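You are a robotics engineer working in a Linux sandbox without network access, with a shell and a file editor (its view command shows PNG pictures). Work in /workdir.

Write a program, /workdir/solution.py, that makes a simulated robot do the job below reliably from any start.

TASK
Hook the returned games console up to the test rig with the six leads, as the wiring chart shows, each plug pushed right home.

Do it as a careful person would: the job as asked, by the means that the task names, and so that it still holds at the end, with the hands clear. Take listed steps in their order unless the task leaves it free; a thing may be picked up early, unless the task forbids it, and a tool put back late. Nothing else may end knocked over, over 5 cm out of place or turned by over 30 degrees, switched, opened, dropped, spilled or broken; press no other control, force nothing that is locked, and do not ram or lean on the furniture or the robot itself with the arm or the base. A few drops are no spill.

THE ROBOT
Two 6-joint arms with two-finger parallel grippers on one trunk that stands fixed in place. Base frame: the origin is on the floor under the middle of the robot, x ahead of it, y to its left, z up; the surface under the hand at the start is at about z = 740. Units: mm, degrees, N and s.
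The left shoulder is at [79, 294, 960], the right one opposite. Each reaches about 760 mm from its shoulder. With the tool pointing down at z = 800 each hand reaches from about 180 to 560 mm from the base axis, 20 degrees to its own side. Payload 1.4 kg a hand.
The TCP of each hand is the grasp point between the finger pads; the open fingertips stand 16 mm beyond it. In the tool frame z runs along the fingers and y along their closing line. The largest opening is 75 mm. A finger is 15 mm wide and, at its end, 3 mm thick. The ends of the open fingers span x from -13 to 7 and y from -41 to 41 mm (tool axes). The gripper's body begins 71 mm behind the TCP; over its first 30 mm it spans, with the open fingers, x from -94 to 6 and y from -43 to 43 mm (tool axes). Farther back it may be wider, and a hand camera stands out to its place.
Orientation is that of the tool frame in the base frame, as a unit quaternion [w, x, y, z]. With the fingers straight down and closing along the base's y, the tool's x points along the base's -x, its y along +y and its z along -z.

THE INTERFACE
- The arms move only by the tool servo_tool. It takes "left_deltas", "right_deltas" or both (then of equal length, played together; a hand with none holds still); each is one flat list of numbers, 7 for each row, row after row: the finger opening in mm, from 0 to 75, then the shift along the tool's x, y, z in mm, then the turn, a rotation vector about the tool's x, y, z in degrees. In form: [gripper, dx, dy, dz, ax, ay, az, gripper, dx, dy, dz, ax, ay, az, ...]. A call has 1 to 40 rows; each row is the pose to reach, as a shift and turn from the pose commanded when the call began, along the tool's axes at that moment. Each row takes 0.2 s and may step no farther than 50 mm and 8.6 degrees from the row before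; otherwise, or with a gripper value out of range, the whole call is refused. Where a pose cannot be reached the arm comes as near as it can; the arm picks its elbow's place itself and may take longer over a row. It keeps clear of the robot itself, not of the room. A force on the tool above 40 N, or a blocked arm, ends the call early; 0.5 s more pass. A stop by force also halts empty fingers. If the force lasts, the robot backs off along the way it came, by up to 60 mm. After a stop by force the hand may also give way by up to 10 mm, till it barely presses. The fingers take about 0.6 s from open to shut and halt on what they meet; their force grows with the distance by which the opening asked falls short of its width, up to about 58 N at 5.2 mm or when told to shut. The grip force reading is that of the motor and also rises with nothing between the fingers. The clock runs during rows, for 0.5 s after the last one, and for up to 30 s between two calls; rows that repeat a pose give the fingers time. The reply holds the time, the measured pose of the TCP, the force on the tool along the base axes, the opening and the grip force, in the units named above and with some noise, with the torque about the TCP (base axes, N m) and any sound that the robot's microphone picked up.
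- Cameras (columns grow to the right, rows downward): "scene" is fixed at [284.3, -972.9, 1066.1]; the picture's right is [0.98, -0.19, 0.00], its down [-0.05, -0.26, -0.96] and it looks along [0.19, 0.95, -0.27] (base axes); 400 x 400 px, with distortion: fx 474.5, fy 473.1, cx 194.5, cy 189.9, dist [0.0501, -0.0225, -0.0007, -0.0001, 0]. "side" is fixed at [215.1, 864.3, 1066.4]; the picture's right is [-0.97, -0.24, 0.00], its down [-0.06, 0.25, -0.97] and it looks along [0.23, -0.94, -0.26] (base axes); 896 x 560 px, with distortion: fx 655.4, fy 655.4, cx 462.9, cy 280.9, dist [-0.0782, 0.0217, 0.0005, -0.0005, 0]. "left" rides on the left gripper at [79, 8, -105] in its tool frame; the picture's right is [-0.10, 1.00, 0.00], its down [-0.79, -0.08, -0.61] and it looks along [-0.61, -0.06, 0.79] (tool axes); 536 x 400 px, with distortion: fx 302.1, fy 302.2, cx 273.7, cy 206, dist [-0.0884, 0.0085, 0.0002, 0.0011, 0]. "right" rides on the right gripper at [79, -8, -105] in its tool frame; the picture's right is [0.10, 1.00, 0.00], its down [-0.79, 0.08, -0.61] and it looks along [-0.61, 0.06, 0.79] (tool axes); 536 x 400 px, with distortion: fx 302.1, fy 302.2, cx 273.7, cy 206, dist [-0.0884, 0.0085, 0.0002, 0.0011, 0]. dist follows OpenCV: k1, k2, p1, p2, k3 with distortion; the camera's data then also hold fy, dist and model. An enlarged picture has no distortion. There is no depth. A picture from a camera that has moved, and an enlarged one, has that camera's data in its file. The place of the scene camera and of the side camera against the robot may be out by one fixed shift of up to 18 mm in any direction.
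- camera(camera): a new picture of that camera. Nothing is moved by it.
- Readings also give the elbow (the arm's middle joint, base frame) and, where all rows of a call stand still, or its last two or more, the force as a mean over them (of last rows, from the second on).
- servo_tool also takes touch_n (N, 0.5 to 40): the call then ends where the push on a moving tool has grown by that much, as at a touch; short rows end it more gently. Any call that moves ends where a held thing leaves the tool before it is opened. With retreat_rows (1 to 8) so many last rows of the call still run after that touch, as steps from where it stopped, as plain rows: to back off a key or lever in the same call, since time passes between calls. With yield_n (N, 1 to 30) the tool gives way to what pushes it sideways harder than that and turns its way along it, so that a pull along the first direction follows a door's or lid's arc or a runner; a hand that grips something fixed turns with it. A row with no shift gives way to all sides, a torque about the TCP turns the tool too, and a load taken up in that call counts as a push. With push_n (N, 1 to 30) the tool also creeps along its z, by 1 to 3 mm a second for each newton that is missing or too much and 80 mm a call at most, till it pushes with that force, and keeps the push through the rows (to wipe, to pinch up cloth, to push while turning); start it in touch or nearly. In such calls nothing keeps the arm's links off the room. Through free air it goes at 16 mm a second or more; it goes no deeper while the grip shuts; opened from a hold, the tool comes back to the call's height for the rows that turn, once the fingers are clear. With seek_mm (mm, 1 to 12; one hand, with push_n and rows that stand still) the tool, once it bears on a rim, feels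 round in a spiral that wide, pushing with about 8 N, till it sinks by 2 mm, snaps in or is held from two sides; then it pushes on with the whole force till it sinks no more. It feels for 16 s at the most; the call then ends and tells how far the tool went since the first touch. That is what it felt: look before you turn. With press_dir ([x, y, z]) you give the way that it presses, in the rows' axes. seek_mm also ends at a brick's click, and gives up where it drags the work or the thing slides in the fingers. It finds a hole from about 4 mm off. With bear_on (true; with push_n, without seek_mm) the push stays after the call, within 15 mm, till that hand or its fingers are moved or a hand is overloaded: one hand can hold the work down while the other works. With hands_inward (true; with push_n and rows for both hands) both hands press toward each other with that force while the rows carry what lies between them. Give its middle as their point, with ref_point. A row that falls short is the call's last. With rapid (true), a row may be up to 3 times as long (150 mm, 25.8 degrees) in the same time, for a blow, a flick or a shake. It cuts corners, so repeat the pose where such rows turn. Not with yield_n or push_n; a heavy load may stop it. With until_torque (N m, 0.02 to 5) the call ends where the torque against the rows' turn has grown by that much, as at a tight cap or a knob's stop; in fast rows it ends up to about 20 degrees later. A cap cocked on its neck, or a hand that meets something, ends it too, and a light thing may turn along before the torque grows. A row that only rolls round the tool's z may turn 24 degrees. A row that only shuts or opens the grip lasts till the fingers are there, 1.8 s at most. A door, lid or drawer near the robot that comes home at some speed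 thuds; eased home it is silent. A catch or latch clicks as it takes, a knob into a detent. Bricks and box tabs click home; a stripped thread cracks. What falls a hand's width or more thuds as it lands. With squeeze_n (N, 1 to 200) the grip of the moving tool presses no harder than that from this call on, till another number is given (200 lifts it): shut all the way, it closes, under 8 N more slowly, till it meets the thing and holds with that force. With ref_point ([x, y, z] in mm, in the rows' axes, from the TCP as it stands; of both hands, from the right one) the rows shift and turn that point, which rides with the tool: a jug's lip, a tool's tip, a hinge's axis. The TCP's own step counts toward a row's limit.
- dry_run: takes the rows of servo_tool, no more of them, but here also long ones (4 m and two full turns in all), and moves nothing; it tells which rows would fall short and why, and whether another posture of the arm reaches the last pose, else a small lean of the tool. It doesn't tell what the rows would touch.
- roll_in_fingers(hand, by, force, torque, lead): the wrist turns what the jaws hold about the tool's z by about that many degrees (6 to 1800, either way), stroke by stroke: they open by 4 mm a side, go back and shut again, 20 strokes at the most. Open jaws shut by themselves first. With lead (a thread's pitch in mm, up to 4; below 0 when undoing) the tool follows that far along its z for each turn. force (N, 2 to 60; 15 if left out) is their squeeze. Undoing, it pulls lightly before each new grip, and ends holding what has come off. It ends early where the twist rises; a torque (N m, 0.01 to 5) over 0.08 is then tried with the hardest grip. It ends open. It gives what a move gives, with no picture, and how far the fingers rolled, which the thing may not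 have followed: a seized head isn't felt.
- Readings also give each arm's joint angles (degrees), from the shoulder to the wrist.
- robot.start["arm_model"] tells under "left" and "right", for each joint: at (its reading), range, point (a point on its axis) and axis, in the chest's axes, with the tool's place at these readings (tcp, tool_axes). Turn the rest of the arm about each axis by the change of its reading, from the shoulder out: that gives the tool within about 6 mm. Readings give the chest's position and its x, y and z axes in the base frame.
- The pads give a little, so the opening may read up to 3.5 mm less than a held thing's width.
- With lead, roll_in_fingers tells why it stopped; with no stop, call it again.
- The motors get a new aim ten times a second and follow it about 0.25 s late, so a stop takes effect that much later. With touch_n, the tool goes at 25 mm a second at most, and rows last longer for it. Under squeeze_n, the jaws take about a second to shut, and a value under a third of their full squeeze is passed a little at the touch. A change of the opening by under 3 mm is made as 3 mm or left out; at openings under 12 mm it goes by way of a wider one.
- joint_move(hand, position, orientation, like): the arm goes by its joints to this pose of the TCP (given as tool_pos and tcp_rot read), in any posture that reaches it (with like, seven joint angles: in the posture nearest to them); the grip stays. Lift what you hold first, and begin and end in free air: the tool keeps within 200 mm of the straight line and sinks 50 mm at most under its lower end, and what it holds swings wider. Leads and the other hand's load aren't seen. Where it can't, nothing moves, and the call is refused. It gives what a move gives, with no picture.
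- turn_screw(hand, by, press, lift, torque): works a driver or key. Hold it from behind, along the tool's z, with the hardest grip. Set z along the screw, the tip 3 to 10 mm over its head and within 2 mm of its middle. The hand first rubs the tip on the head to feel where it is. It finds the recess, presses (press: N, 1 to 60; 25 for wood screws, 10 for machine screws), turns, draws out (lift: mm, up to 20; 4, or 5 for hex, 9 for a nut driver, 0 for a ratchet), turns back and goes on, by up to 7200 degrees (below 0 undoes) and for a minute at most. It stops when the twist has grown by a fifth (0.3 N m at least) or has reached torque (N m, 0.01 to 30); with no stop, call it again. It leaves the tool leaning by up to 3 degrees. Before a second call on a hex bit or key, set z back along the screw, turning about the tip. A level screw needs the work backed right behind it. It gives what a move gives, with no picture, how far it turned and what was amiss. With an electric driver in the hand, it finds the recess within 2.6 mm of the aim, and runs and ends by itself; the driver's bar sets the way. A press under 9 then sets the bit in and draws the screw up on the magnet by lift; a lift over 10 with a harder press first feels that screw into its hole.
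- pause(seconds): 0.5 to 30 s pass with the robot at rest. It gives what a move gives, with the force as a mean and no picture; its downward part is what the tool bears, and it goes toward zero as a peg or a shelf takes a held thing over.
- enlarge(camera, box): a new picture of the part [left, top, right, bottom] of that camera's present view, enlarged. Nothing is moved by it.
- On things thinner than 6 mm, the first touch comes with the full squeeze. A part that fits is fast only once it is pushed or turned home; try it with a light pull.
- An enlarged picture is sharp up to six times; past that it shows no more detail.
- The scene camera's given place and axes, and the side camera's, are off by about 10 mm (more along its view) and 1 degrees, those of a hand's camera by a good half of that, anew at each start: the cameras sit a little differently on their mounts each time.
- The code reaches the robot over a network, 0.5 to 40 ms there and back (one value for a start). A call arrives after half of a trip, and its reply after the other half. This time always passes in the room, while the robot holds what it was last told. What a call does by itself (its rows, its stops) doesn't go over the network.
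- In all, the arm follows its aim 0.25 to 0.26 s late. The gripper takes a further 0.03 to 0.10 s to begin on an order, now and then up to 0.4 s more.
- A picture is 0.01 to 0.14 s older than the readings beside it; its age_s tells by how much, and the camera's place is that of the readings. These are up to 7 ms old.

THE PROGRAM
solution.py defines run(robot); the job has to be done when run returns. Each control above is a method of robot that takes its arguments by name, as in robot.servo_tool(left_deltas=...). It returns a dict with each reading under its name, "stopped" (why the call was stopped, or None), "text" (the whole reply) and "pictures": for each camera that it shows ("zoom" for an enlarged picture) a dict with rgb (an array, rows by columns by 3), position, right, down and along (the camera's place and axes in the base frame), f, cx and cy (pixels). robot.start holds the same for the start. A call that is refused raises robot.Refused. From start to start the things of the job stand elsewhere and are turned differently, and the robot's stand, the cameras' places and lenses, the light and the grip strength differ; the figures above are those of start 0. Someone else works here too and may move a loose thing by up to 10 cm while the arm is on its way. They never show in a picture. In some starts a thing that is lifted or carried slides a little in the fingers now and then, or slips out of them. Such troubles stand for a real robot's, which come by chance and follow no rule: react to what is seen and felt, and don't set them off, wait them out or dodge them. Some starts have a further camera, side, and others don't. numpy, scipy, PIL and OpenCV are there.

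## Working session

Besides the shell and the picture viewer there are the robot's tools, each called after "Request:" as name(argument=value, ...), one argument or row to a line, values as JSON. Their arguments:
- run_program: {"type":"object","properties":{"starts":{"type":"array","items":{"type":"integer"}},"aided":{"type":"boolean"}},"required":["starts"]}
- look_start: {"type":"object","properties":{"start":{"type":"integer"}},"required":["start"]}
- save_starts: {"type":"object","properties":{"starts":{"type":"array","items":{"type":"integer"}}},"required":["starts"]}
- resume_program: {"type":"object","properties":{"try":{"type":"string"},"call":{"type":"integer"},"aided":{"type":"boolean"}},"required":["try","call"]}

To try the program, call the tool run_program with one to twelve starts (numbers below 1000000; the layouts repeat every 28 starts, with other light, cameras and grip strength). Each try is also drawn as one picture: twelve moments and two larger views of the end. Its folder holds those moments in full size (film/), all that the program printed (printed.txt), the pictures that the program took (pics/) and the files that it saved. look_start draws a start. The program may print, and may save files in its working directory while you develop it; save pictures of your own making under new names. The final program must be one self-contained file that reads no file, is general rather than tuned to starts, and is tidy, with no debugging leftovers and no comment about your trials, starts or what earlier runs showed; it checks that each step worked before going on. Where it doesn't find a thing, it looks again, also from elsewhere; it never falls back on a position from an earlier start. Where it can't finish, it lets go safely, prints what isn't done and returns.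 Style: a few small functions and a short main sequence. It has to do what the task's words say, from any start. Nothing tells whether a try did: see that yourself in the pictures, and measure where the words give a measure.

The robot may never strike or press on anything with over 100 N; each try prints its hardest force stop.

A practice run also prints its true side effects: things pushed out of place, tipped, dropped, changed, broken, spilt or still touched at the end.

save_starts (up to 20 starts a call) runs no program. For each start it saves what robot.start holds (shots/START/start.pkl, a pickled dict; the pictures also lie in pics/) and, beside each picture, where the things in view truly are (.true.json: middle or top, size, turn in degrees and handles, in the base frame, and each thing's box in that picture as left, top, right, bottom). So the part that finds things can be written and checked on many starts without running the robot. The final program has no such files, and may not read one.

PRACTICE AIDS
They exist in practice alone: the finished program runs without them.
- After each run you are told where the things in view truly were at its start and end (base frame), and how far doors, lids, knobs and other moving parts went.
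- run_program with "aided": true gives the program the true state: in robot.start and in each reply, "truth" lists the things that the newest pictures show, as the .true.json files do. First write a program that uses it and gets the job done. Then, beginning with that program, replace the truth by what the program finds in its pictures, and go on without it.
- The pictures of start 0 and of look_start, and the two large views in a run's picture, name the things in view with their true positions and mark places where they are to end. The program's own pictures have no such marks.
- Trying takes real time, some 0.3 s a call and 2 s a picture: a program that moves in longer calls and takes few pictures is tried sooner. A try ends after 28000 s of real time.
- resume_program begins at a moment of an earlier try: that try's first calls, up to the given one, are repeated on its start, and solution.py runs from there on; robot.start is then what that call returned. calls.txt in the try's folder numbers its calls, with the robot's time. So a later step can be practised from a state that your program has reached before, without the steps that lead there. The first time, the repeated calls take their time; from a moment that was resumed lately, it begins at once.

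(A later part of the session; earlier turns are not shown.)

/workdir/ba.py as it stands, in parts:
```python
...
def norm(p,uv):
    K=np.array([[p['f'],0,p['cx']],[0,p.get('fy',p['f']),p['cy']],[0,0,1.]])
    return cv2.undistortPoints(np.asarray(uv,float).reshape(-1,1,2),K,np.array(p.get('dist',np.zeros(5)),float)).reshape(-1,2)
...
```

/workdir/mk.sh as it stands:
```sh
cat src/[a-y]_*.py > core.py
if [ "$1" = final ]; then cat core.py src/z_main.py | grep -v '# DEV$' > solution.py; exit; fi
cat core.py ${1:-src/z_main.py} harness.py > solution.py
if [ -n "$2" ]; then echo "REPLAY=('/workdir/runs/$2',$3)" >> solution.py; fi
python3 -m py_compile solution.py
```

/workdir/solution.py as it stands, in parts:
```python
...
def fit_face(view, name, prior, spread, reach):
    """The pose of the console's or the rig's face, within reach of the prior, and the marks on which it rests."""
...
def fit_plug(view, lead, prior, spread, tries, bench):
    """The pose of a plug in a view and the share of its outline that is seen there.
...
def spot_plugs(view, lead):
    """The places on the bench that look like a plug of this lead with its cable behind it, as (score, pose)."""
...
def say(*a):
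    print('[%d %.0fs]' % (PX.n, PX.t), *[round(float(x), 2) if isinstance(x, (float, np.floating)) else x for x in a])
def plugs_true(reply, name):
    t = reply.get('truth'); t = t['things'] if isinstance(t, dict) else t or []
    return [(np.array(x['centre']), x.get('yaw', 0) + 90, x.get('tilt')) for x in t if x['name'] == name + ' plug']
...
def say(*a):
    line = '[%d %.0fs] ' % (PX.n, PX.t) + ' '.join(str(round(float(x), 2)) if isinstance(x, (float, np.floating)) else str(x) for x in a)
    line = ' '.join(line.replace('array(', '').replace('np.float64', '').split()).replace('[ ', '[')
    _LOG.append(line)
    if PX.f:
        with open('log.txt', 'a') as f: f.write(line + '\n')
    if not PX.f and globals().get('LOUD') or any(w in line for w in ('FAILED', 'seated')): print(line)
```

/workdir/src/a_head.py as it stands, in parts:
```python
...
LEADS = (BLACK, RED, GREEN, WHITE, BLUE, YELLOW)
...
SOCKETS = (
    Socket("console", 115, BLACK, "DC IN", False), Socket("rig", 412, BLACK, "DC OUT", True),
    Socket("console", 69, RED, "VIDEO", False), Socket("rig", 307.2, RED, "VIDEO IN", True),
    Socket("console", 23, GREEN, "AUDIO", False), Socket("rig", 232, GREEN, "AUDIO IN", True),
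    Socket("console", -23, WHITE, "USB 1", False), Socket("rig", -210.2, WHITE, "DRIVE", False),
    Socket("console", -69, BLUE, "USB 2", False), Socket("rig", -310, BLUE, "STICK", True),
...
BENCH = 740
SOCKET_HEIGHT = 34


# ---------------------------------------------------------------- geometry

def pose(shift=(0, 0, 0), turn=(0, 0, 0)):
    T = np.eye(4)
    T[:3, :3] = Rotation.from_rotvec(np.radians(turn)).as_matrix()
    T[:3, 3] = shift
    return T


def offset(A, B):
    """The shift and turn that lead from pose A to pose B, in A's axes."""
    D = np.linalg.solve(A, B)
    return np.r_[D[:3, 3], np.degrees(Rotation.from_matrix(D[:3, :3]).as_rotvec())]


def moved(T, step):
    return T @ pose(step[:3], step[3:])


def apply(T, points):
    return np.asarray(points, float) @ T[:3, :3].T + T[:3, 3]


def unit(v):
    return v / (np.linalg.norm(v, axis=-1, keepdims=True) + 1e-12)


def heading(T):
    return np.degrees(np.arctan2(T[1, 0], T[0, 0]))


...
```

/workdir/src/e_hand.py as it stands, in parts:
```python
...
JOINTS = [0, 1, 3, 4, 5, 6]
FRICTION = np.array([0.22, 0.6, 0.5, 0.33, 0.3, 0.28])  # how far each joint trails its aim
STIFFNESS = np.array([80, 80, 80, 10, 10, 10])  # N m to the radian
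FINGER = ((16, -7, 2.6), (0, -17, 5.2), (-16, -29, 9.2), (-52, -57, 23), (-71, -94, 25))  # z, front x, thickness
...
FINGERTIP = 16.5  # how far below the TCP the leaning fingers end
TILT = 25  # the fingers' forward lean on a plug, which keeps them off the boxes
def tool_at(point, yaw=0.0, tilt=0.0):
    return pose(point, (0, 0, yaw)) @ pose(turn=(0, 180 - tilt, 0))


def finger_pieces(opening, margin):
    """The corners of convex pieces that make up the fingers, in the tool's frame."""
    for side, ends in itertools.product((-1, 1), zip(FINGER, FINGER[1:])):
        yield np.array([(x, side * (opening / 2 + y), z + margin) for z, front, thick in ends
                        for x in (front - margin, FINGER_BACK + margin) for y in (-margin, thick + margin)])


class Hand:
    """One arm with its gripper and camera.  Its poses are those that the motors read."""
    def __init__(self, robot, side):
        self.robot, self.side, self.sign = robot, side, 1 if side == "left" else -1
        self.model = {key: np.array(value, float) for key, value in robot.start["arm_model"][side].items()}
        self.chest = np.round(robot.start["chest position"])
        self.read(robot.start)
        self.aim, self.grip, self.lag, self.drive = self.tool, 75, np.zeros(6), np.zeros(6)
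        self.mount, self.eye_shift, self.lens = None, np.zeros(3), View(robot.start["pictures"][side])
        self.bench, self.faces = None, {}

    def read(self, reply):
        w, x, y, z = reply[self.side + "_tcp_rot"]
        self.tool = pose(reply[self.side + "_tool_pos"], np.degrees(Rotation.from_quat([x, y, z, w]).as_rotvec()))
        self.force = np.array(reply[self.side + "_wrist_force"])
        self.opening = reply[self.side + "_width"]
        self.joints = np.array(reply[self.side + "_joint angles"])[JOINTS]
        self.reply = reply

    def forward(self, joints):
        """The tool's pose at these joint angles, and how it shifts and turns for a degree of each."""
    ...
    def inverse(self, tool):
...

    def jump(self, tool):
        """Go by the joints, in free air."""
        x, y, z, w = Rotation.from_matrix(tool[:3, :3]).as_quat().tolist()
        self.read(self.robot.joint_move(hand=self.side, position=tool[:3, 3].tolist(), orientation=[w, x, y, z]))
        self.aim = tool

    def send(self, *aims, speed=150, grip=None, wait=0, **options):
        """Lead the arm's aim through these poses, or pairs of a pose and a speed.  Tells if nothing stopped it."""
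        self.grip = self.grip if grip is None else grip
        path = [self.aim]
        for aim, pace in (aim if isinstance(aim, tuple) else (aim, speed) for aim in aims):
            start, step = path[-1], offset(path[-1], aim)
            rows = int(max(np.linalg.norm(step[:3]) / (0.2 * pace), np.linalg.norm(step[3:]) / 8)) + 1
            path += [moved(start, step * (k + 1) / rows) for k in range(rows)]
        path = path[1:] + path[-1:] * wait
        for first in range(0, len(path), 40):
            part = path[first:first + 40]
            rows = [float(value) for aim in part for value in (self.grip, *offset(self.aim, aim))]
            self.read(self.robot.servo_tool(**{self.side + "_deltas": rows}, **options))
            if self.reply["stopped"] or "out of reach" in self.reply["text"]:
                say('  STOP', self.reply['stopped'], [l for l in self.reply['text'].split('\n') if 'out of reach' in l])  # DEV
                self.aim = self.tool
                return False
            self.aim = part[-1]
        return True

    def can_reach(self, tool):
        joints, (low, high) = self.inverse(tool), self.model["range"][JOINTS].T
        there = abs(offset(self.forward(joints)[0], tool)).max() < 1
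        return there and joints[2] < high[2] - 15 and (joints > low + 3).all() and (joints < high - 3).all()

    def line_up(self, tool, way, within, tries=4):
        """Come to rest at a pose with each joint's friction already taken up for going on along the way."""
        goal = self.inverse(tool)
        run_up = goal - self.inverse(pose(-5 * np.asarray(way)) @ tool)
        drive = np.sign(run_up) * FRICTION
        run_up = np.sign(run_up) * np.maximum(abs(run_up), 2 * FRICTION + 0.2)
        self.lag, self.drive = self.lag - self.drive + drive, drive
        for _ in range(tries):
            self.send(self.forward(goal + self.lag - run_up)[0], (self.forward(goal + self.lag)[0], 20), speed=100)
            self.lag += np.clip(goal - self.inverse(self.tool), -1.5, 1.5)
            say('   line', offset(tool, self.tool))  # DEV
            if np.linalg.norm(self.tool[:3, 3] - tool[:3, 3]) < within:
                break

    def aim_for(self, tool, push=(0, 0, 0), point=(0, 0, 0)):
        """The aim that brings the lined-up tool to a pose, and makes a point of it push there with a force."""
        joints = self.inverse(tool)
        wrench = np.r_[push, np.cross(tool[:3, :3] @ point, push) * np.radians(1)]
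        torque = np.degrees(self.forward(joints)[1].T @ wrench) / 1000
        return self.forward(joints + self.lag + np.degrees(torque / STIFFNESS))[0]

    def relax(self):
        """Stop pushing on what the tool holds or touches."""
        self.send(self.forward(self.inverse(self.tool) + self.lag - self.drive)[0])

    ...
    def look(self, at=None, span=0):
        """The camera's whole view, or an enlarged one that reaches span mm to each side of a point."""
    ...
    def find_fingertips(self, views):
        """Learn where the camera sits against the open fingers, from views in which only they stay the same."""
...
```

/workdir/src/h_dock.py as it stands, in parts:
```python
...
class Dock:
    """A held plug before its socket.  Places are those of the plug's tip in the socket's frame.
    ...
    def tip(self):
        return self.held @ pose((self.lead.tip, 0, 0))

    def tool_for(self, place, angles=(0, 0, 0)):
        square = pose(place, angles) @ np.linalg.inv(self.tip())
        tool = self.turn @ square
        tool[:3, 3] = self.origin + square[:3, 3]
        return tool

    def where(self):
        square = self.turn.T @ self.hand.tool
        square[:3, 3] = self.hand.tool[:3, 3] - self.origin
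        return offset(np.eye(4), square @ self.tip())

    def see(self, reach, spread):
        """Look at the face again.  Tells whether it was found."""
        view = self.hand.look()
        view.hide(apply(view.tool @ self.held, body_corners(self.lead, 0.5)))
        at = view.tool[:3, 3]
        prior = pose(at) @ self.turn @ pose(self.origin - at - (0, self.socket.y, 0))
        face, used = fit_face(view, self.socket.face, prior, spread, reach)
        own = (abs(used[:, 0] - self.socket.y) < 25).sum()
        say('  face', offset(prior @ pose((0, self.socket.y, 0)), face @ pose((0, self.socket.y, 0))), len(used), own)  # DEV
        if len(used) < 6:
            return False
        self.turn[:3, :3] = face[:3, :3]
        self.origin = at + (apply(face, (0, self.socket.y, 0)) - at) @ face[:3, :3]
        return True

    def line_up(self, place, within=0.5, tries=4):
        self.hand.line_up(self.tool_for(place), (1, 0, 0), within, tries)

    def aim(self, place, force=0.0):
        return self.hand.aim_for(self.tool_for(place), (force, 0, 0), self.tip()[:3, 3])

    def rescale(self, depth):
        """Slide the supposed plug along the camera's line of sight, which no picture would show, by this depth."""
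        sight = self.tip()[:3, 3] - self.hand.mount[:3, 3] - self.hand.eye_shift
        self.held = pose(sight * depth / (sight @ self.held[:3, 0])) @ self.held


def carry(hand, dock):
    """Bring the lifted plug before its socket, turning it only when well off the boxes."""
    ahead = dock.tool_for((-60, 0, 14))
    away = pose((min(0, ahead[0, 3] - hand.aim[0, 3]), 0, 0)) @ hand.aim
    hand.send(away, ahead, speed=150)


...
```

```bash
cd /workdir; cp -r src src_old2; python3 - <<'E'
import re
p='src/a_head.py'; s=open(p).read()
s=s.replace('''SOCKET_HEIGHT = 34

''','''SOCKET_HEIGHT = 34


class Setback(Exception):
    """A step didn't work out."""


def check(condition, trouble):
    if not condition:
        raise Setback(trouble)

''')
open(p,'w').write(s)

p='src/e_hand.py'; s=open(p).read()
s=s.replace('''FRICTION = np.array([0.22, 0.6, 0.5, 0.33, 0.3, 0.28])  # how far each joint trails its aim
''','''FRICTION = np.array([0.26, 0.95, 0.55, 0.35, 0.4, 0.33])  # how far each joint trails its aim
RUN_UP = np.array([1.3, 3, 2.6, 1.8, 1.6, 1.5])  # how far each joint has to turn till it trails steadily
''')
s=s.replace('''        self.read(robot.start)
        self.aim, self.grip, self.lag, self.drive = self.tool, 75, np.zeros(6), np.zeros(6)
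''','''        self.snaps, self.grip, self.lag, self.drive = 0, 75, np.zeros(6), np.zeros(6)
        self.read(robot.start)
        self.aim, self.aim_known = self.tool, False
''')
s=s.replace('''        self.force = np.array(reply[self.side + "_wrist_force"])
''','''        self.force = np.array(reply[self.side + "_wrist_force"])  # DEV
''')
s=s.replace('''        self.reply = reply
''','''        self.snaps += "snap" in str(reply.get("heard"))
        self.stopped = reply.get("stopped") or "out of reach" in reply.get("text", "")
        self.reply = reply  # DEV
        if reply.get('heard'): say('  HEARD', reply['heard'])  # DEV
''')
a=s.index('    def jump(self'); b=s.index('    def can_reach')
s=s[:a]+'''    def jump(self, tool):
        """Go by the joints, in free air."""
        x, y, z, w = Rotation.from_matrix(tool[:3, :3]).as_quat().tolist()
        self.read(self.robot.joint_move(hand=self.side, position=tool[:3, 3].tolist(), orientation=[w, x, y, z]))
        self.aim, self.aim_known = tool, not self.stopped

    def send(self, *aims, speed=150, grip=None, wait=0, may_stop=False):
        """Lead the arm's aim through these poses."""
        self.grip = self.grip if grip is None else grip
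        path = [self.aim]
        for aim in aims:
            start, step = path[-1], offset(path[-1], aim)
            rows = int(max(np.linalg.norm(step[:3]) / (0.2 * speed), np.linalg.norm(step[3:]) / 8)) + 1
            path += [moved(start, step * (k + 1) / rows) for k in range(rows)]
        path = path[1:] + path[-1:] * wait
        for first in range(0, len(path), 40):
            part = path[first:first + 40]
            rows = [float(value) for aim in part for value in (self.grip, *offset(self.aim, aim))]
            self.read(self.robot.servo_tool(**{self.side + "_deltas": rows}))
            self.aim = part[-1]
            if self.stopped:
                say('  STOP', self.reply['stopped'], [l for l in self.reply['text'].split('\\n') if 'out of reach' in l])  # DEV
                self.aim, self.aim_known = self.tool, False
                check(may_stop, "the arm was stopped")
                return

    def rise(self):
        """Go up into free air, and there make sure of the aim."""
        if self.aim[2, 3] < 845:
            self.send(pose((0, 0, 860 - self.aim[2, 3])) @ self.aim, may_stop=True)
        if not self.aim_known:
            self.jump(pose((0, 0, 10)) @ self.tool)

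'''+s[b:]
a=s.index('    def line_up(self'); b=s.index('    def aim_for')
s=s[:a]+'''    def line_up(self, tool, run, within, tries):
        """Come to rest at a pose after a run, so that each joint's friction is taken up for going on that way."""
        goal = self.inverse(tool)
        run_up = goal - self.inverse(pose(np.negative(run)) @ tool)
        drive, run_up = np.sign(run_up) * FRICTION, np.sign(run_up) * np.maximum(abs(run_up), RUN_UP)
        self.lag, self.drive = self.lag - self.drive + drive, drive
        for _ in range(tries):
            self.send(*(self.forward(goal + self.lag - share * run_up)[0] for share in (1, 1, *np.linspace(1, 0, 9))))
            error, miss = goal - self.inverse(self.tool), self.tool[:3, 3] - tool[:3, 3]
            self.lag += np.clip(error, -1.5, 1.5) * np.clip(abs(error) / 0.3, 0.5, 1)
            say('   line', miss, self.lag - self.drive)  # DEV
            if np.linalg.norm(np.cross(miss, unit(run))) < within and np.linalg.norm(miss) < 3 * within:
                break
        check(np.linalg.norm(miss) < 14, "the hand is held back")

'''+s[b:]
s=s.replace('''        self.send(self.forward(self.inverse(self.tool) + self.lag - self.drive)[0])''','''        self.send(self.forward(self.inverse(self.tool) + self.lag - self.drive)[0], speed=240, may_stop=True)''')
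open(p,'w').write(s.rstrip()+'\n')
E
cat > src/f_find.py <<'E'


# ---------------------------------------------------------------- finding things

def park(hand):
    hand.rise()
    hand.send(tool_at((330, hand.sign * 480, 900)), speed=240, grip=75, may_stop=True)


def look_from(hand, point, tilt):
    """A view with the open hand at a point, leaning forward by the tilt or as much more as the arm needs."""
    hand.rise()
    for tool in (tool_at(point, 0, tilt + more) for more in range(0, 30, 4)):
        if hand.can_reach(tool):
            hand.send(tool, speed=240, grip=75, may_stop=True)
            break
    return hand.look()


def get_ready(hand):
    """Learn how the camera sits against the fingers."""
    hand.jump(tool_at((380, hand.sign * 350, 880), 0, -5))
    hand.find_fingertips([look_from(hand, (380, hand.sign * y, 880), -5) for y in (330, 200, 70)])


def search_face(view, name, guess, shifts):
    """The best fit of a face near the guess or at one of the shifts along it."""
    best = guess, ()
    for shift in shifts:
        best = max(best, fit_face(view, name, guess @ pose((0, shift, 0)), (20, 40, 12, 4, 4, 5), 24),
                   key=lambda fit: len(fit[1]))
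        if len(best[1]) >= 13:
            break
    return best


def find_face(hand, name, guess):
    """Where this hand finds the rig's or the console's face."""
    for y, x in ((150, 420), (60, 410), (260, 410), (110, 380), (200, 440)):
        spot = guess[1, 3] + hand.sign * (y + 100 if name == "rig" else y - 110)
        view = look_from(hand, (x, spot, 847), 20)
        face, used = search_face(view, name, guess, (0, -35, 35, -70, 70, -105, 105, -140, 140))
        say(name, 'face', offset(np.eye(4), face), len(used))  # DEV
        if len(used) >= 12:
            middle = apply(face, (0, used[:, 0].mean(), 0))
            place = view.tool[:3, 3] + (middle - view.tool[:3, 3]) @ face[:3, :3]
            return pose(place - (0, used[:, 0].mean(), 0))
    raise Setback(f"the {name}'s sockets aren't to be seen")


def room_before_boxes(hand, points):
    """How far each of these points lies in front of the boxes."""
    console, rig = hand.faces["console"][:3, 3], hand.faces["rig"][:3, 3]
    limit = np.where(abs(points[..., 1] - rig[1]) < 475, rig[0], 999)
    return np.where(abs(points[..., 1] - console[1]) < 170, console[0], limit) - points[..., 0]


def survey(hand, shift=0):
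    """Views of the bench on this hand's side."""
    spots = ((310, 80, -10), (310, 265, -10), (310, 450, -10), (420, 450, 4), (420, 265, 4), (420, 80, 4))
    return [look_from(hand, (x + shift, hand.sign * y - 40 + 2 * shift, 915), tilt) for x, y, tilt in spots]


def may_be_loose(hand, lead, plug, seated):
    """Whether a plug that is seen there would be neither on a box nor in a socket."""
    middle = apply(plug, (-lead.body[0] / 2, 0, 0))
    ports = [apply(hand.faces[s.face], (10, s.y, 0)) for s in seated if s.lead is lead]
    plugged = abs(heading(plug)) < 35 and any(np.linalg.norm((middle - port)[:2]) < 55 for port in ports)
    return room_before_boxes(hand, middle) > -12 and not plugged


def loose_plugs(hand, views, lead, seated, doubted):
    """The likely places of the lead's loose plugs, the likeliest first."""
    found = []
    for score, plug in sorted((spot for view in views for spot in spot_plugs(view, lead)), key=lambda s: -s[0]):
        score *= 0.3 ** sum(np.linalg.norm(place - plug[:3, 3]) < 30 for other, place in doubted if other is lead)
        same = [spot for spot in found if np.linalg.norm(spot[1][:3, 3] - plug[:3, 3]) < 50]
        if same:
            same[0][0] += 0.3 * score * (same[0][1][:3, 0] @ plug[:3, 0] > 0.8)
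        elif may_be_loose(hand, lead, plug, seated):
            found.append([score, plug])
    found.sort(key=lambda spot: -spot[0])
    say(lead.name, [(round(float(s), 2), *np.r_[p[:2, 3], heading(p)].astype(int).tolist()) for s, p in found[:4]])  # DEV
    return [plug for _, plug in found]
E
cat > src/g_pick.py <<'E'


# ---------------------------------------------------------------- picking up

def steps(xs=(0,), ys=(0,), zs=(0,), pitches=(0,), yaws=(0,)):
    return np.array(list(itertools.product(xs, ys, zs, (0,), pitches, yaws)), float)


def plan_hold(hand, lead, plug, opening):
    """The tool's pose on a lying plug, in the plug's frame, within the joints' range and clear of the boxes."""
    fingers = np.vstack([np.linspace(piece[:4], piece[4:], 8).reshape(-1, 3) for piece in finger_pieces(opening, 0)])
    holds = []
    for lean, yaw, tilt in itertools.product((0, -6, 6, -12, 12, -18, 18), (0, -12, 12), (TILT, TILT + 10)):
        rise = FINGERTIP + opening / 2 * abs(np.sin(np.radians(lean))) / 2
        hold = pose((4 - lead.body[0], 0, -lead.body[2] / 2), (0, 0, yaw)) @ pose(turn=(lean, 0, 0))
        hold = hold @ tool_at((0, 0, rise), 0, tilt)
        points = apply(plug @ hold, fingers)
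        room = room_before_boxes(hand, points[points[:, 2] < plug[2, 3] + 55]).min()
        if room > -10:
            holds.append((abs(lean) + abs(yaw) + (tilt - TILT) + 3 * max(0, 5 - room), hold))
            holds[-1] += ((lean, yaw, tilt, round(room)),)  # DEV
    for cost, hold, *info in sorted(holds, key=lambda option: option[0]):
        if all(hand.can_reach(pose((0, 0, z)) @ plug @ hold) for z in (0, 90)):
            say('  hold', info)  # DEV
            return hold
    raise Setback("the fingers can't get at the plug")


def see_lying(hand, lead, plug, span, reach, turn):
    """A closer look at a plug that lies within reach and turn of this pose."""
    view, shifts = hand.look(apply(plug, (-lead.body[0] / 2, 0, 0)), span), np.arange(-reach, reach + 1, 2)
    seen, share = fit_plug(view, lead, plug, (reach, reach, 0.7 * reach, turn, turn, 1.7 * turn),
                           steps(shifts, shifts, yaws=(-4, 0, 4) if turn > 3 else (0,)), hand.bench)
    say('  plug', seen[:3, 3], heading(seen), offset(plug, seen), share)  # DEV
    check(share > 0.55, "no plug is seen there")
    return seen


def level(plug):
    return pose(plug[:3, 3], (0, 0, heading(plug)))


def pick_up(hand, lead, plug):
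    """Take the plug that lies about there.  Gives its pose in the tool's frame."""
    opening = lead.body[1] + 16
    hand.send(pose((0, 0, 90)) @ plug @ pose((-15, 0, 0)) @ plan_hold(hand, lead, plug, opening), speed=240, grip=75)
    near = [spot for _, spot in spot_plugs(hand.look(), lead) if np.linalg.norm(spot[:3, 3] - plug[:3, 3]) < 45]
    check(near, "no plug is seen there")
    plug = see_lying(hand, lead, near[0], 60, 6, 3.5)
    for rise, wider, span, reach, turn in ((45, 14, 48, 8, 2), (18, 0, 36, 6, 1.5)):
        hold, hand.grip = plan_hold(hand, lead, level(plug), opening), opening + wider
        hand.line_up(pose((0, 0, rise)) @ level(plug) @ hold, (6, 0, -35), 1.5, 1 if wider else 3)
        plug = see_lying(hand, lead, plug, span, reach, turn)
    for depth in (5, 9, 13):
        goal = pose((0, 0, -depth)) @ level(plug) @ hold
        hand.send(hand.aim_for(goal), speed=30)
        say('  down', offset(level(plug), hand.tool)[:3] - hold[:3, 3])  # DEV
        if hand.tool[2, 3] > goal[2, 3] + 2.5:
            break
    held = between_pads(np.linalg.solve(hand.tool, plug), lead)
    hand.send(hand.aim, grip=0, wait=3)
    say('  width', hand.opening - lead.body[1])  # DEV
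    check_grip(hand, lead)
    hand.send(pose((0, 0, 70)) @ hand.aim, speed=100)
    return held


def check_grip(hand, lead):
    check(-3 < hand.opening - lead.body[1] < 1, "the plug isn't squarely between the fingers")


def between_pads(held, lead):
    """The pose to which the closing pads bring a plug."""
    middle, way = apply(held, (-lead.body[0] / 2, 0, 0)) * (1, 0, 1), unit(held[:3, 0] * (1, 0, 1))
    return pose(middle + way * lead.body[0] / 2, (0, np.degrees(np.arctan2(-way[2], way[0])), 0))


def see_held(hand, lead, held):
    """The held plug's pose in the tool's frame, near the supposed one."""
    check_grip(hand, lead)
    view = hand.look(apply(hand.tool @ held, (-10, 0, 0)), 30)
    view.clear[:] = 1
    plug, share = fit_plug(view, lead, view.tool @ held, (4, 1.5, 1.5, 3, 4, 2),
                           steps(np.arange(-9, 9.1, 1.5), (-1, 0, 1), pitches=(-8, -4, 0, 4, 8)), hand.bench)
    say('  held', offset(view.tool @ held, plug), share, 'w', hand.opening - lead.body[1])  # DEV
    return np.linalg.solve(view.tool, plug) if share > 0.5 else held


def let_go(hand, lead):
    hand.send(hand.aim, grip=lead.body[1] + 10, wait=2, may_stop=True)
    hand.send(pose((-6, 0, 30)) @ hand.aim, pose((-25, 0, 80)) @ hand.aim, speed=100, may_stop=True)


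def put_down(hand, lead):
    """Lay whatever the fingers hold on the bench, well off the boxes."""
    hand.relax()
    if hand.grip == 0 and hand.tool[2, 3] > BENCH + 36:
        back = max(0, 90 - room_before_boxes(hand, hand.tool[:3, 3]))
        hand.send(pose((-back, 0, 0)) @ hand.aim, pose((-back, 0, BENCH + 20 - hand.tool[2, 3])) @ hand.aim,
                  speed=80, may_stop=True)
    let_go(hand, lead)
E
python3 - <<'E'
s=open('/workdir/src/h_dock.py').read()
a=s.index('    def line_up(self, place'); b=s.index('    def aim(self')
s=s[:a]+'''    def line_up(self, place, within, tries):
        self.hand.line_up(self.tool_for(place), (18, 0, 0), within, tries)

'''+s[b:]
s=s.replace('''    def aim(self, place, force=0.0):
        return self.hand.aim_for(self.tool_for(place), (force, 0, 0), self.tip()[:3, 3])
''','''    def aim(self, place, force=0.0, angles=(0, 0, 0)):
        return self.hand.aim_for(self.tool_for(place, angles), (force, 0, 0), self.tip()[:3, 3])
''')
s=s.replace('''"""Look at the face again.  Tells whether it was found."""''','''"""Look at the face again."""''')
s=s.replace('''        if len(used) < 6:
            return False
''','''        check(len(used) >= 6, "the socket isn't to be seen")
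''').replace('''@ face[:3, :3]
        return True
''','''@ face[:3, :3]
''')
a=s.index('def carry')
s=s[:a]+'''def approach(dock):
    """Bring the lifted plug before its socket, turning it only when well off the boxes."""
    hand, ahead = dock.hand, dock.tool_for((-60, 0, 30))
    hand.send(pose((min(0, ahead[0, 3] - hand.aim[0, 3]), 0, 0)) @ hand.aim, ahead)
    dock.held = see_held(hand, dock.lead, dock.held)
    dock.line_up((-35, 0, 28), 3, 1)
    dock.see(24, (15, 15, 12, 4, 4, 5))
    dock.line_up((-16, 0, 16), 2, 2)
    dock.see(8, (6, 6, 6, 2, 2, 2))


def come_to(dock, place, within):
    """Line the tip up at a place as the camera sees it."""
    for _ in range(4):
        dock.line_up(place, within, 4)
        dock.see(4, (2, 2, 2, 1, 1, 1))
        say('  at', dock.where(), truth_near(dock))  # DEV
        if np.linalg.norm((dock.where()[:3] - place)[1:]) < 1.3 * within:
            break


def feel_face(dock):
    """Touch the face over the socket, to learn how far the tip stands out."""
    come_to(dock, (-9, 0, 5.5), 1)
    dock.held = see_held(dock.hand, dock.lead, dock.held)
    dock.hand.send(dock.aim((2, 0, 5.5)), dock.aim((3, 0, 5.5), 3), speed=15, wait=1)
    dock.see(4, (3, 3, 3, 1.5, 1.5, 1.5))
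    say('  TOUCH', dock.lead.name, dock.where(), truth_near(dock))  # DEV
    dock.rescale(-dock.where()[0])


def enter(dock, y, z):
    """Set the tip to the hole with this offset and press lightly.  Tells whether it went in."""
    come_to(dock, (-6, y, z), 0.5)
    stroke = [dock.aim((x, y, z)) for x in np.linspace(-6, 0.5, 5)]
    dock.hand.send(*stroke[1:], *(dock.aim((0.5 + force / 5, y, z), force) for force in range(1, 11)), wait=1)
    dock.see(12, (8, 4, 3, 1.5, 1.5, 2))
    say('  PECK', (y, z), dock.where(), truth_near(dock))  # DEV
    return dock.where()[0] > 1.5 and np.linalg.norm(dock.where()[1:3]) < 2.5


def push_home(dock):
    """Push ever harder, rocking a little, till the plug snaps in.  Tells whether it did."""
    hand, snaps = dock.hand, dock.hand.snaps
    for force, pitch, yaw in ((16, 0, 0), (22, 0, 0), (28, 0, 0), (34, 0, 0), (34, 3, 0), (34, -3, 0), (34, 0, 3), (34, 0, -3)):
        place = (min(dock.where()[0] + 4, dock.lead.tip), *dock.where()[1:3])
        ramp = [dock.aim(place, f, (0, pitch, yaw)) for f in np.linspace(6, force, 5)]
        hand.send(*ramp[1:], ramp[-1], ramp[-1], *ramp[::-1], speed=240, may_stop=True)
        dock.see(16, (12, 5, 3, 1.5, 1.5, 3))
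        say('  PUSH', force, pitch, yaw, dock.where(), hand.snaps > snaps, truth_near(dock))  # DEV
        if hand.snaps > snaps or dock.where()[0] < 1 or np.linalg.norm(dock.where()[1:3]) > 3.5:
            break
    return hand.snaps > snaps


def plug_in(hand, socket, held):
    dock, snaps = Dock(hand, socket, held), hand.snaps
    approach(dock)
    feel_face(dock)
    for y, z in ((0, 0), (0, 0), (0, -1), (0, 1), (1, 0), (-1, 0), (0, -2), (0, 2)):
        hand.send(dock.aim((-12, *dock.where()[1:3])), speed=120)
        if enter(dock, y, z) and (hand.snaps > snaps or push_home(dock)):
            hand.relax()
            return
    raise Setback("the plug doesn't go in")


def truth_near(dock):  # DEV
    found = plugs_true(dock.hand.robot.last, dock.lead.name)  # DEV
    return [np.r_[c, (y + 180) % 360 - 180, t or 0] for c, y, t in found if np.linalg.norm(c - dock.hand.tool[:3, 3]) < 60]  # DEV
'''
open('/workdir/src/h_dock.py','w').write(s)
E
cat > src/z_main.py <<'E'


# ---------------------------------------------------------------- the job

def next_job(hand, sockets, plugs):
    """The socket and plug to begin with: of two, the pair that leaves the cable the more stretched."""
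    check(plugs, "no loose plug is to be seen")
    if len(sockets) == 1 or len(plugs) == 1:
        return sockets[0], plugs[0]
    plugs = sorted(plugs[:2], key=lambda plug: plug[1, 3] * hand.sign)
    spans = [np.linalg.norm(apply(hand.faces[socket.face], (-60, socket.y, 0)) - other[:3, 3])
             for socket, other in zip(sockets, plugs[::-1])]
    return list(zip(sockets, plugs))[np.argmax(spans)]


def connect(hand, lead, seated, doubted, attempt):
    """Plug in the lead's loose ends."""
    while sockets := [socket for socket in SOCKETS if socket.lead is lead and socket not in seated]:
        views = survey(hand, (0, 20, -20)[attempt % 3])
        socket, plug = next_job(hand, sockets, loose_plugs(hand, views, lead, seated, doubted))
        say('==', lead.name, socket.label)  # DEV
        try:
            held = pick_up(hand, lead, plug)
        except Setback:
            doubted.append((lead, plug[:3, 3]))
            raise
        plug_in(hand, socket, held)
        seated.append(socket)
        let_go(hand, lead)


def run(robot):
    hands = {side: Hand(robot, side) for side in ("left", "right")}
    guess, nearness, seated, doubted = pose((535, -60, BENCH + SOCKET_HEIGHT)), {}, [], []
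    for hand in hands.values():
        get_ready(hand)
        guess = hand.faces["rig"] = find_face(hand, "rig", guess)
        hand.faces["console"] = find_face(hand, "console", guess @ pose((-10, 0, 0)))
        views = survey(hand)
        for lead in (lead for lead in LEADS if lead.hand == hand.side):
            nearness[lead] = max((plug[0, 3] for plug in loose_plugs(hand, views, lead, [], [])[:2]), default=0)
        park(hand)
    for attempt in range(2):
        for lead in sorted(LEADS, key=lambda lead: -nearness[lead]):
            hand = hands[lead.hand]
            try:
                connect(hand, lead, seated, doubted, attempt)
            except Setback as trouble:
                say('FAILED', lead.name, trouble)  # DEV
                put_down(hand, lead)
            park(hand)
    say('seated', len(seated))  # DEV
E
sh mk.sh; python3 -c "
import ast,sys
src=open('/workdir/solution.py').read(); ast.parse(src); print(len(src.splitlines()))"; python3 -m pyflakes solution.py 2>/dev/null | head
```

```text
989
```

Request:
run_program(
  starts=[0,8,9,2],
  aided=true,
)

```text
start 0: the program ran to its end; ended at 1425 s after 980 calls; force stops 2, the hardest at 40 N; side effects: none; picture: runs/022_start0/film.png
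truly, at the start (base frame, mm): black lead middle [297.0, 97.0, 742.0]; black plug middle [279.0, 305.0, 746.0], turned 5.0 degrees; black plug middle [314.0, -110.0, 746.0], turned -175.0 degrees; red lead middle [497.0, 212.0, 742.0]; red plug middle [499.0, 419.0, 746.0], turned -1.0 degrees; red plug middle [495.0, 4.0, 746.0], turned 179.0 degrees; green lead middle [389.0, 202.0, 743.0]; green plug middle [384.0, 370.0, 746.0], turned 1.0 degrees; green plug middle [393.0, 34.0, 746.0], turned -179.0 degrees; white lead middle [349.0, -189.0, 742.0]; white plug middle [354.0, -26.0, 745.0], turned 1.0 degrees; white plug middle [327.0, -351.0, 745.0], turned 169.0 degrees; blue lead middle [467.0, -307.0, 742.0]; blue plug middle [451.0, -99.0, 745.0], turned 4.0 degrees; blue plug middle [483.0, -515.0, 745.0], turned -176.0 degrees; yellow lead middle [384.0, -291.0, 742.0]
truly, at the end (base frame, mm): black lead middle [441.0, 222.0, 758.0]; black plug middle [519.0, 367.0, 774.0], turned -89.0 degrees; black plug middle [520.0, 73.0, 774.0], turned -91.0 degrees; red lead middle [402.0, 170.0, 744.0]; red plug middle [467.0, 357.0, 746.0], turned -28.0 degrees; red plug middle [467.0, 23.0, 748.0], turned -103.0 degrees; green lead middle [451.0, 82.0, 755.0]; green plug middle [523.0, 187.0, 774.0], turned -90.0 degrees; green plug middle [524.0, -19.0, 774.0], turned -90.0 degrees; white lead middle [437.0, -163.0, 766.0]; white plug middle [519.0, -66.0, 774.0], turned -88.0 degrees; white plug middle [481.0, -271.0, 746.0], turned -112.0 degrees; blue lead middle [431.0, -216.0, 767.0]; blue plug middle [520.0, -112.0, 773.0], turned -89.0 degrees; blue plug middle [518.0, -354.0, 774.0], turned -93.0 degrees; yellow lead middle [409.0, -320.0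, 749.0]
[205 312s] FAILED red the socket isn't to be seen
[499 781s] FAILED yellow the plug doesn't go in
[702 1061s] FAILED white the socket isn't to be seen
[854 1274s] FAILED red the socket isn't to be seen
[938 1376s] FAILED yellow the socket isn't to be seen
[973 1416s] FAILED white the socket isn't to be seen
[980 1425s] seated 8

start 8: the program ran to its end; ended at 712 s after 556 calls; force stops 0; side effects: none; picture: runs/022_start8/film.png
truly, at the start (base frame, mm): black lead middle [339.0, 107.0, 742.0]; black plug middle [379.0, 312.0, 746.0], turned -11.0 degrees; black plug middle [298.0, -98.0, 746.0], turned 169.0 degrees; red lead middle [480.0, 202.0, 742.0]; red plug middle [480.0, 410.0, 746.0], turned 0.0 degrees; red plug middle [480.0, -5.0, 746.0], turned -180.0 degrees; green lead middle [407.0, 211.0, 743.0]; green plug middle [427.0, 378.0, 746.0], turned -7.0 degrees; green plug middle [386.0, 44.0, 746.0], turned 173.0 degrees; white lead middle [360.0, -206.0, 742.0]; white plug middle [344.0, -44.0, 745.0], turned 6.0 degrees; white plug middle [365.0, -370.0, 745.0], turned 178.0 degrees; blue lead middle [506.0, -348.0, 742.0]; blue plug middle [481.0, -141.0, 745.0], turned 7.0 degrees; blue plug middle [532.0, -555.0, 745.0], turned -173.0 degrees; yellow lead middle [406.0, -291.0, 742.0]
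truly, at the end (base frame, mm): black lead middle [436.0, 226.0, 762.0]; black plug middle [518.0, 367.0, 774.0], turned -89.0 degrees; black plug middle [520.0, 83.0, 774.0], turned -90.0 degrees; red lead middle [421.0, 147.0, 754.0]; red plug middle [517.0, 262.0, 774.0], turned -90.0 degrees; red plug middle [519.0, 37.0, 774.0], turned -90.0 degrees; green lead middle [446.0, 90.0, 763.0]; green plug middle [523.0, 187.0, 774.0], turned -90.0 degrees; green plug middle [524.0, -9.0, 774.0], turned -90.0 degrees; white lead middle [348.0, -150.0, 742.0]; white plug middle [453.0, -52.0, 745.0], turned -78.0 degrees; white plug middle [346.0, -299.0, 745.0], turned -164.0 degrees; blue lead middle [427.0, -227.0, 755.0]; blue plug middle [520.0, -102.0, 773.0], turned -88.0 degrees; blue plug middle [519.0, -355.0, 774.0], turned -91.0 degrees; yellow lead middle [417.0, -315.0, 748.0]
[392 502s] FAILED yellow the socket isn't to be seen
[531 688s] FAILED white the socket isn't to be seen
[552 708s] FAILED yellow the fingers can't get at the plug
REFUSED joint_move it found no way there; nothing moved
Traceback (most recent call last):
  File "solution.py", line 979, in run
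    try: _main(PX)
         ~~~~~^^^^
  File "solution.py", line 916, in run
    park(hand)
    ~~~~^^^^^^
  File "solution.py", line 562, in park
    hand.rise()
    ~~~~~~~~~^^
  File "solution.py", line 482, in rise
    self.jump(pose((0, 0, 10)) @ self.tool)
    ~~~~~~~~~^^^^^^^^^^^^^^^^^^^^^^^^^^^^^^
  File "solution.py", line 454, in jump
    self.read(self.robot.joint_move(hand=self.side, position=tool[:3, 3].tolist(), orientation=[w, x, y, z]))
              ~~~~~~~~~~~~~~~~~~~~~^^^^^^^^^^^^^^^^^^^^^^^^^^^^^^^^^^^^^^^^^^^^^^^^^^^^^^^^^^^^^^^^^^^^^^^^^
  File "solution.py", line 960, in call
    try: r = getattr(self.r, name)(**kw)
             ~~~~~~~~~~~~~~~~~~~~~^^^^^^
Refused: it found no way there; nothing moved

start 9: the program ran to its end; ended at 830 s after 624 calls; force stops 2, the hardest at 40 N; side effects: none; picture: runs/022_start9/film.png
truly, at the start (base frame, mm): black lead middle [349.0, 215.0, 742.0]; black plug middle [400.0, 417.0, 746.0], turned -16.0 degrees; black plug middle [305.0, 11.0, 746.0], turned 167.0 degrees; red lead middle [507.0, 195.0, 742.0]; red plug middle [506.0, 403.0, 746.0], turned 0.0 degrees; red plug middle [507.0, -12.0, 746.0], turned -180.0 degrees; green lead middle [366.0, 176.0, 744.0]; green plug middle [335.0, 341.0, 747.0], turned 18.0 degrees; green plug middle [373.0, 9.0, 746.0], turned -178.0 degrees; white lead middle [351.0, -226.0, 742.0]; white plug middle [354.0, -63.0, 745.0], turned -1.0 degrees; white plug middle [348.0, -390.0, 745.0], turned 179.0 degrees; blue lead middle [403.0, -286.0, 744.0]; blue plug middle [453.0, -86.0, 745.0], turned -20.0 degrees; blue plug middle [357.0, -488.0, 745.0], turned 165.0 degrees; yellow lead middle [404.0, -283.0, 743.0]
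truly, at the end (base frame, mm): black lead middle [423.0, 231.0, 752.0]; black plug middle [519.0, 366.0, 774.0], turned -89.0 degrees; black plug middle [493.0, 81.0, 771.0], turned -99.0 degrees; red lead middle [497.0, 196.0, 742.0]; red plug middle [506.0, 403.0, 746.0], turned 0.0 degrees; red plug middle [491.0, -11.0, 746.0], turned -175.0 degrees; green lead middle [398.0, 172.0, 744.0]; green plug middle [382.0, 339.0, 746.0], turned 10.0 degrees; green plug middle [376.0, 9.0, 746.0], turned 159.0 degrees; white lead middle [409.0, -154.0, 757.0]; white plug middle [510.0, -64.0, 774.0], turned -81.0 degrees; white plug middle [453.0, -271.0, 746.0], turned -121.0 degrees; blue lead middle [421.0, -238.0, 755.0]; blue plug middle [513.0, -109.0, 773.0], turned -83.0 degrees; blue plug middle [518.0, -355.0, 774.0], turned -90.0 degrees; yellow lead middle [406.0, -321.0, 749.0]
[60 50s] FAILED red the fingers can't get at the plug
[297 394s] FAILED black the socket isn't to be seen
[350 469s] FAILED yellow the socket isn't to be seen
[372 493s] FAILED green the hand is held back
[404 535s] FAILED white the socket isn't to be seen
[426 559s] FAILED red the hand is held back
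[446 577s] FAILED black no plug is seen there
[504 665s] FAILED yellow the socket isn't to be seen
[526 692s] FAILED green the hand is held back
[618 822s] FAILED white the socket isn't to be seen
[624 830s] seated 4

start 2: the program ran to its end; ended at 404 s after 313 calls; force stops 0; side effects: none; picture: runs/022_start2/film.png
truly, at the start (base frame, mm): black lead middle [381.0, 168.0, 742.0]; black plug middle [348.0, 375.0, 746.0], turned 9.0 degrees; black plug middle [413.0, -38.0, 746.0], turned -171.0 degrees; red lead middle [488.0, 165.0, 742.0]; red plug middle [495.0, 373.0, 746.0], turned -2.0 degrees; red plug middle [480.0, -42.0, 746.0], turned 178.0 degrees; green lead middle [336.0, 98.0, 743.0]; green plug middle [323.0, 265.0, 746.0], turned 6.0 degrees; green plug middle [334.0, -70.0, 746.0], turned 176.0 degrees; white lead middle [445.0, -338.0, 742.0]; white plug middle [445.0, -174.0, 745.0], turned 0.0 degrees; white plug middle [445.0, -501.0, 745.0], turned -180.0 degrees; blue lead middle [495.0, -358.0, 742.0]; blue plug middle [486.0, -150.0, 745.0], turned 3.0 degrees; blue plug middle [505.0, -567.0, 745.0], turned -177.0 degrees; yellow lead middle [354.0, -326.0, 742.0]
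truly, at the end (base frame, mm): black lead middle [381.0, 168.0, 742.0]; black plug middle [348.0, 375.0, 746.0], turned 9.0 degrees; black plug middle [413.0, -38.0, 746.0], turned -171.0 degrees; red lead middle [420.0, 93.0, 756.0]; red plug middle [517.0, 212.0, 774.0], turned -90.0 degrees; red plug middle [514.0, -24.0, 774.0], turned -92.0 degrees; green lead middle [336.0, 98.0, 743.0]; green plug middle [323.0, 265.0, 746.0], turned 6.0 degrees; green plug middle [334.0, -70.0, 746.0], turned 176.0 degrees; white lead middle [440.0, -300.0, 747.0]; white plug middle [419.0, -138.0, 748.0], turned -137.0 degrees; white plug middle [456.0, -463.0, 748.0], turned 127.0 degrees; blue lead middle [422.0, -281.0, 756.0]; blue plug middle [508.0, -161.0, 775.0], turned -92.0 degrees; blue plug middle [519.0, -405.0, 774.0], turned -90.0 degrees; yellow lead middle [352.0, -326.0, 742.0]
[290 382s] FAILED white the arm was stopped
[309 400s] FAILED black the fingers can't get at the plug
REFUSED joint_move it found no way there; nothing moved
Traceback (most recent call last):
  File "solution.py", line 979, in run
    try: _main(PX)
         ~~~~~^^^^
  File "solution.py", line 916, in run
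    park(hand)
    ~~~~^^^^^^
  File "solution.py", line 562, in park
    hand.rise()
    ~~~~~~~~~^^
  File "solution.py", line 482, in rise
    self.jump(pose((0, 0, 10)) @ self.tool)
    ~~~~~~~~~^^^^^^^^^^^^^^^^^^^^^^^^^^^^^^
  File "solution.py", line 454, in jump
    self.read(self.robot.joint_move(hand=self.side, position=tool[:3, 3].tolist(), orientation=[w, x, y, z]))
              ~~~~~~~~~~~~~~~~~~~~~^^^^^^^^^^^^^^^^^^^^^^^^^^^^^^^^^^^^^^^^^^^^^^^^^^^^^^^^^^^^^^^^^^^^^^^^^
  File "solution.py", line 960, in call
    try: r = getattr(self.r, name)(**kw)
             ~~~~~~~~~~~~~~~~~~~~~^^^^^^
Refused: it found no way there; nothing moved
```

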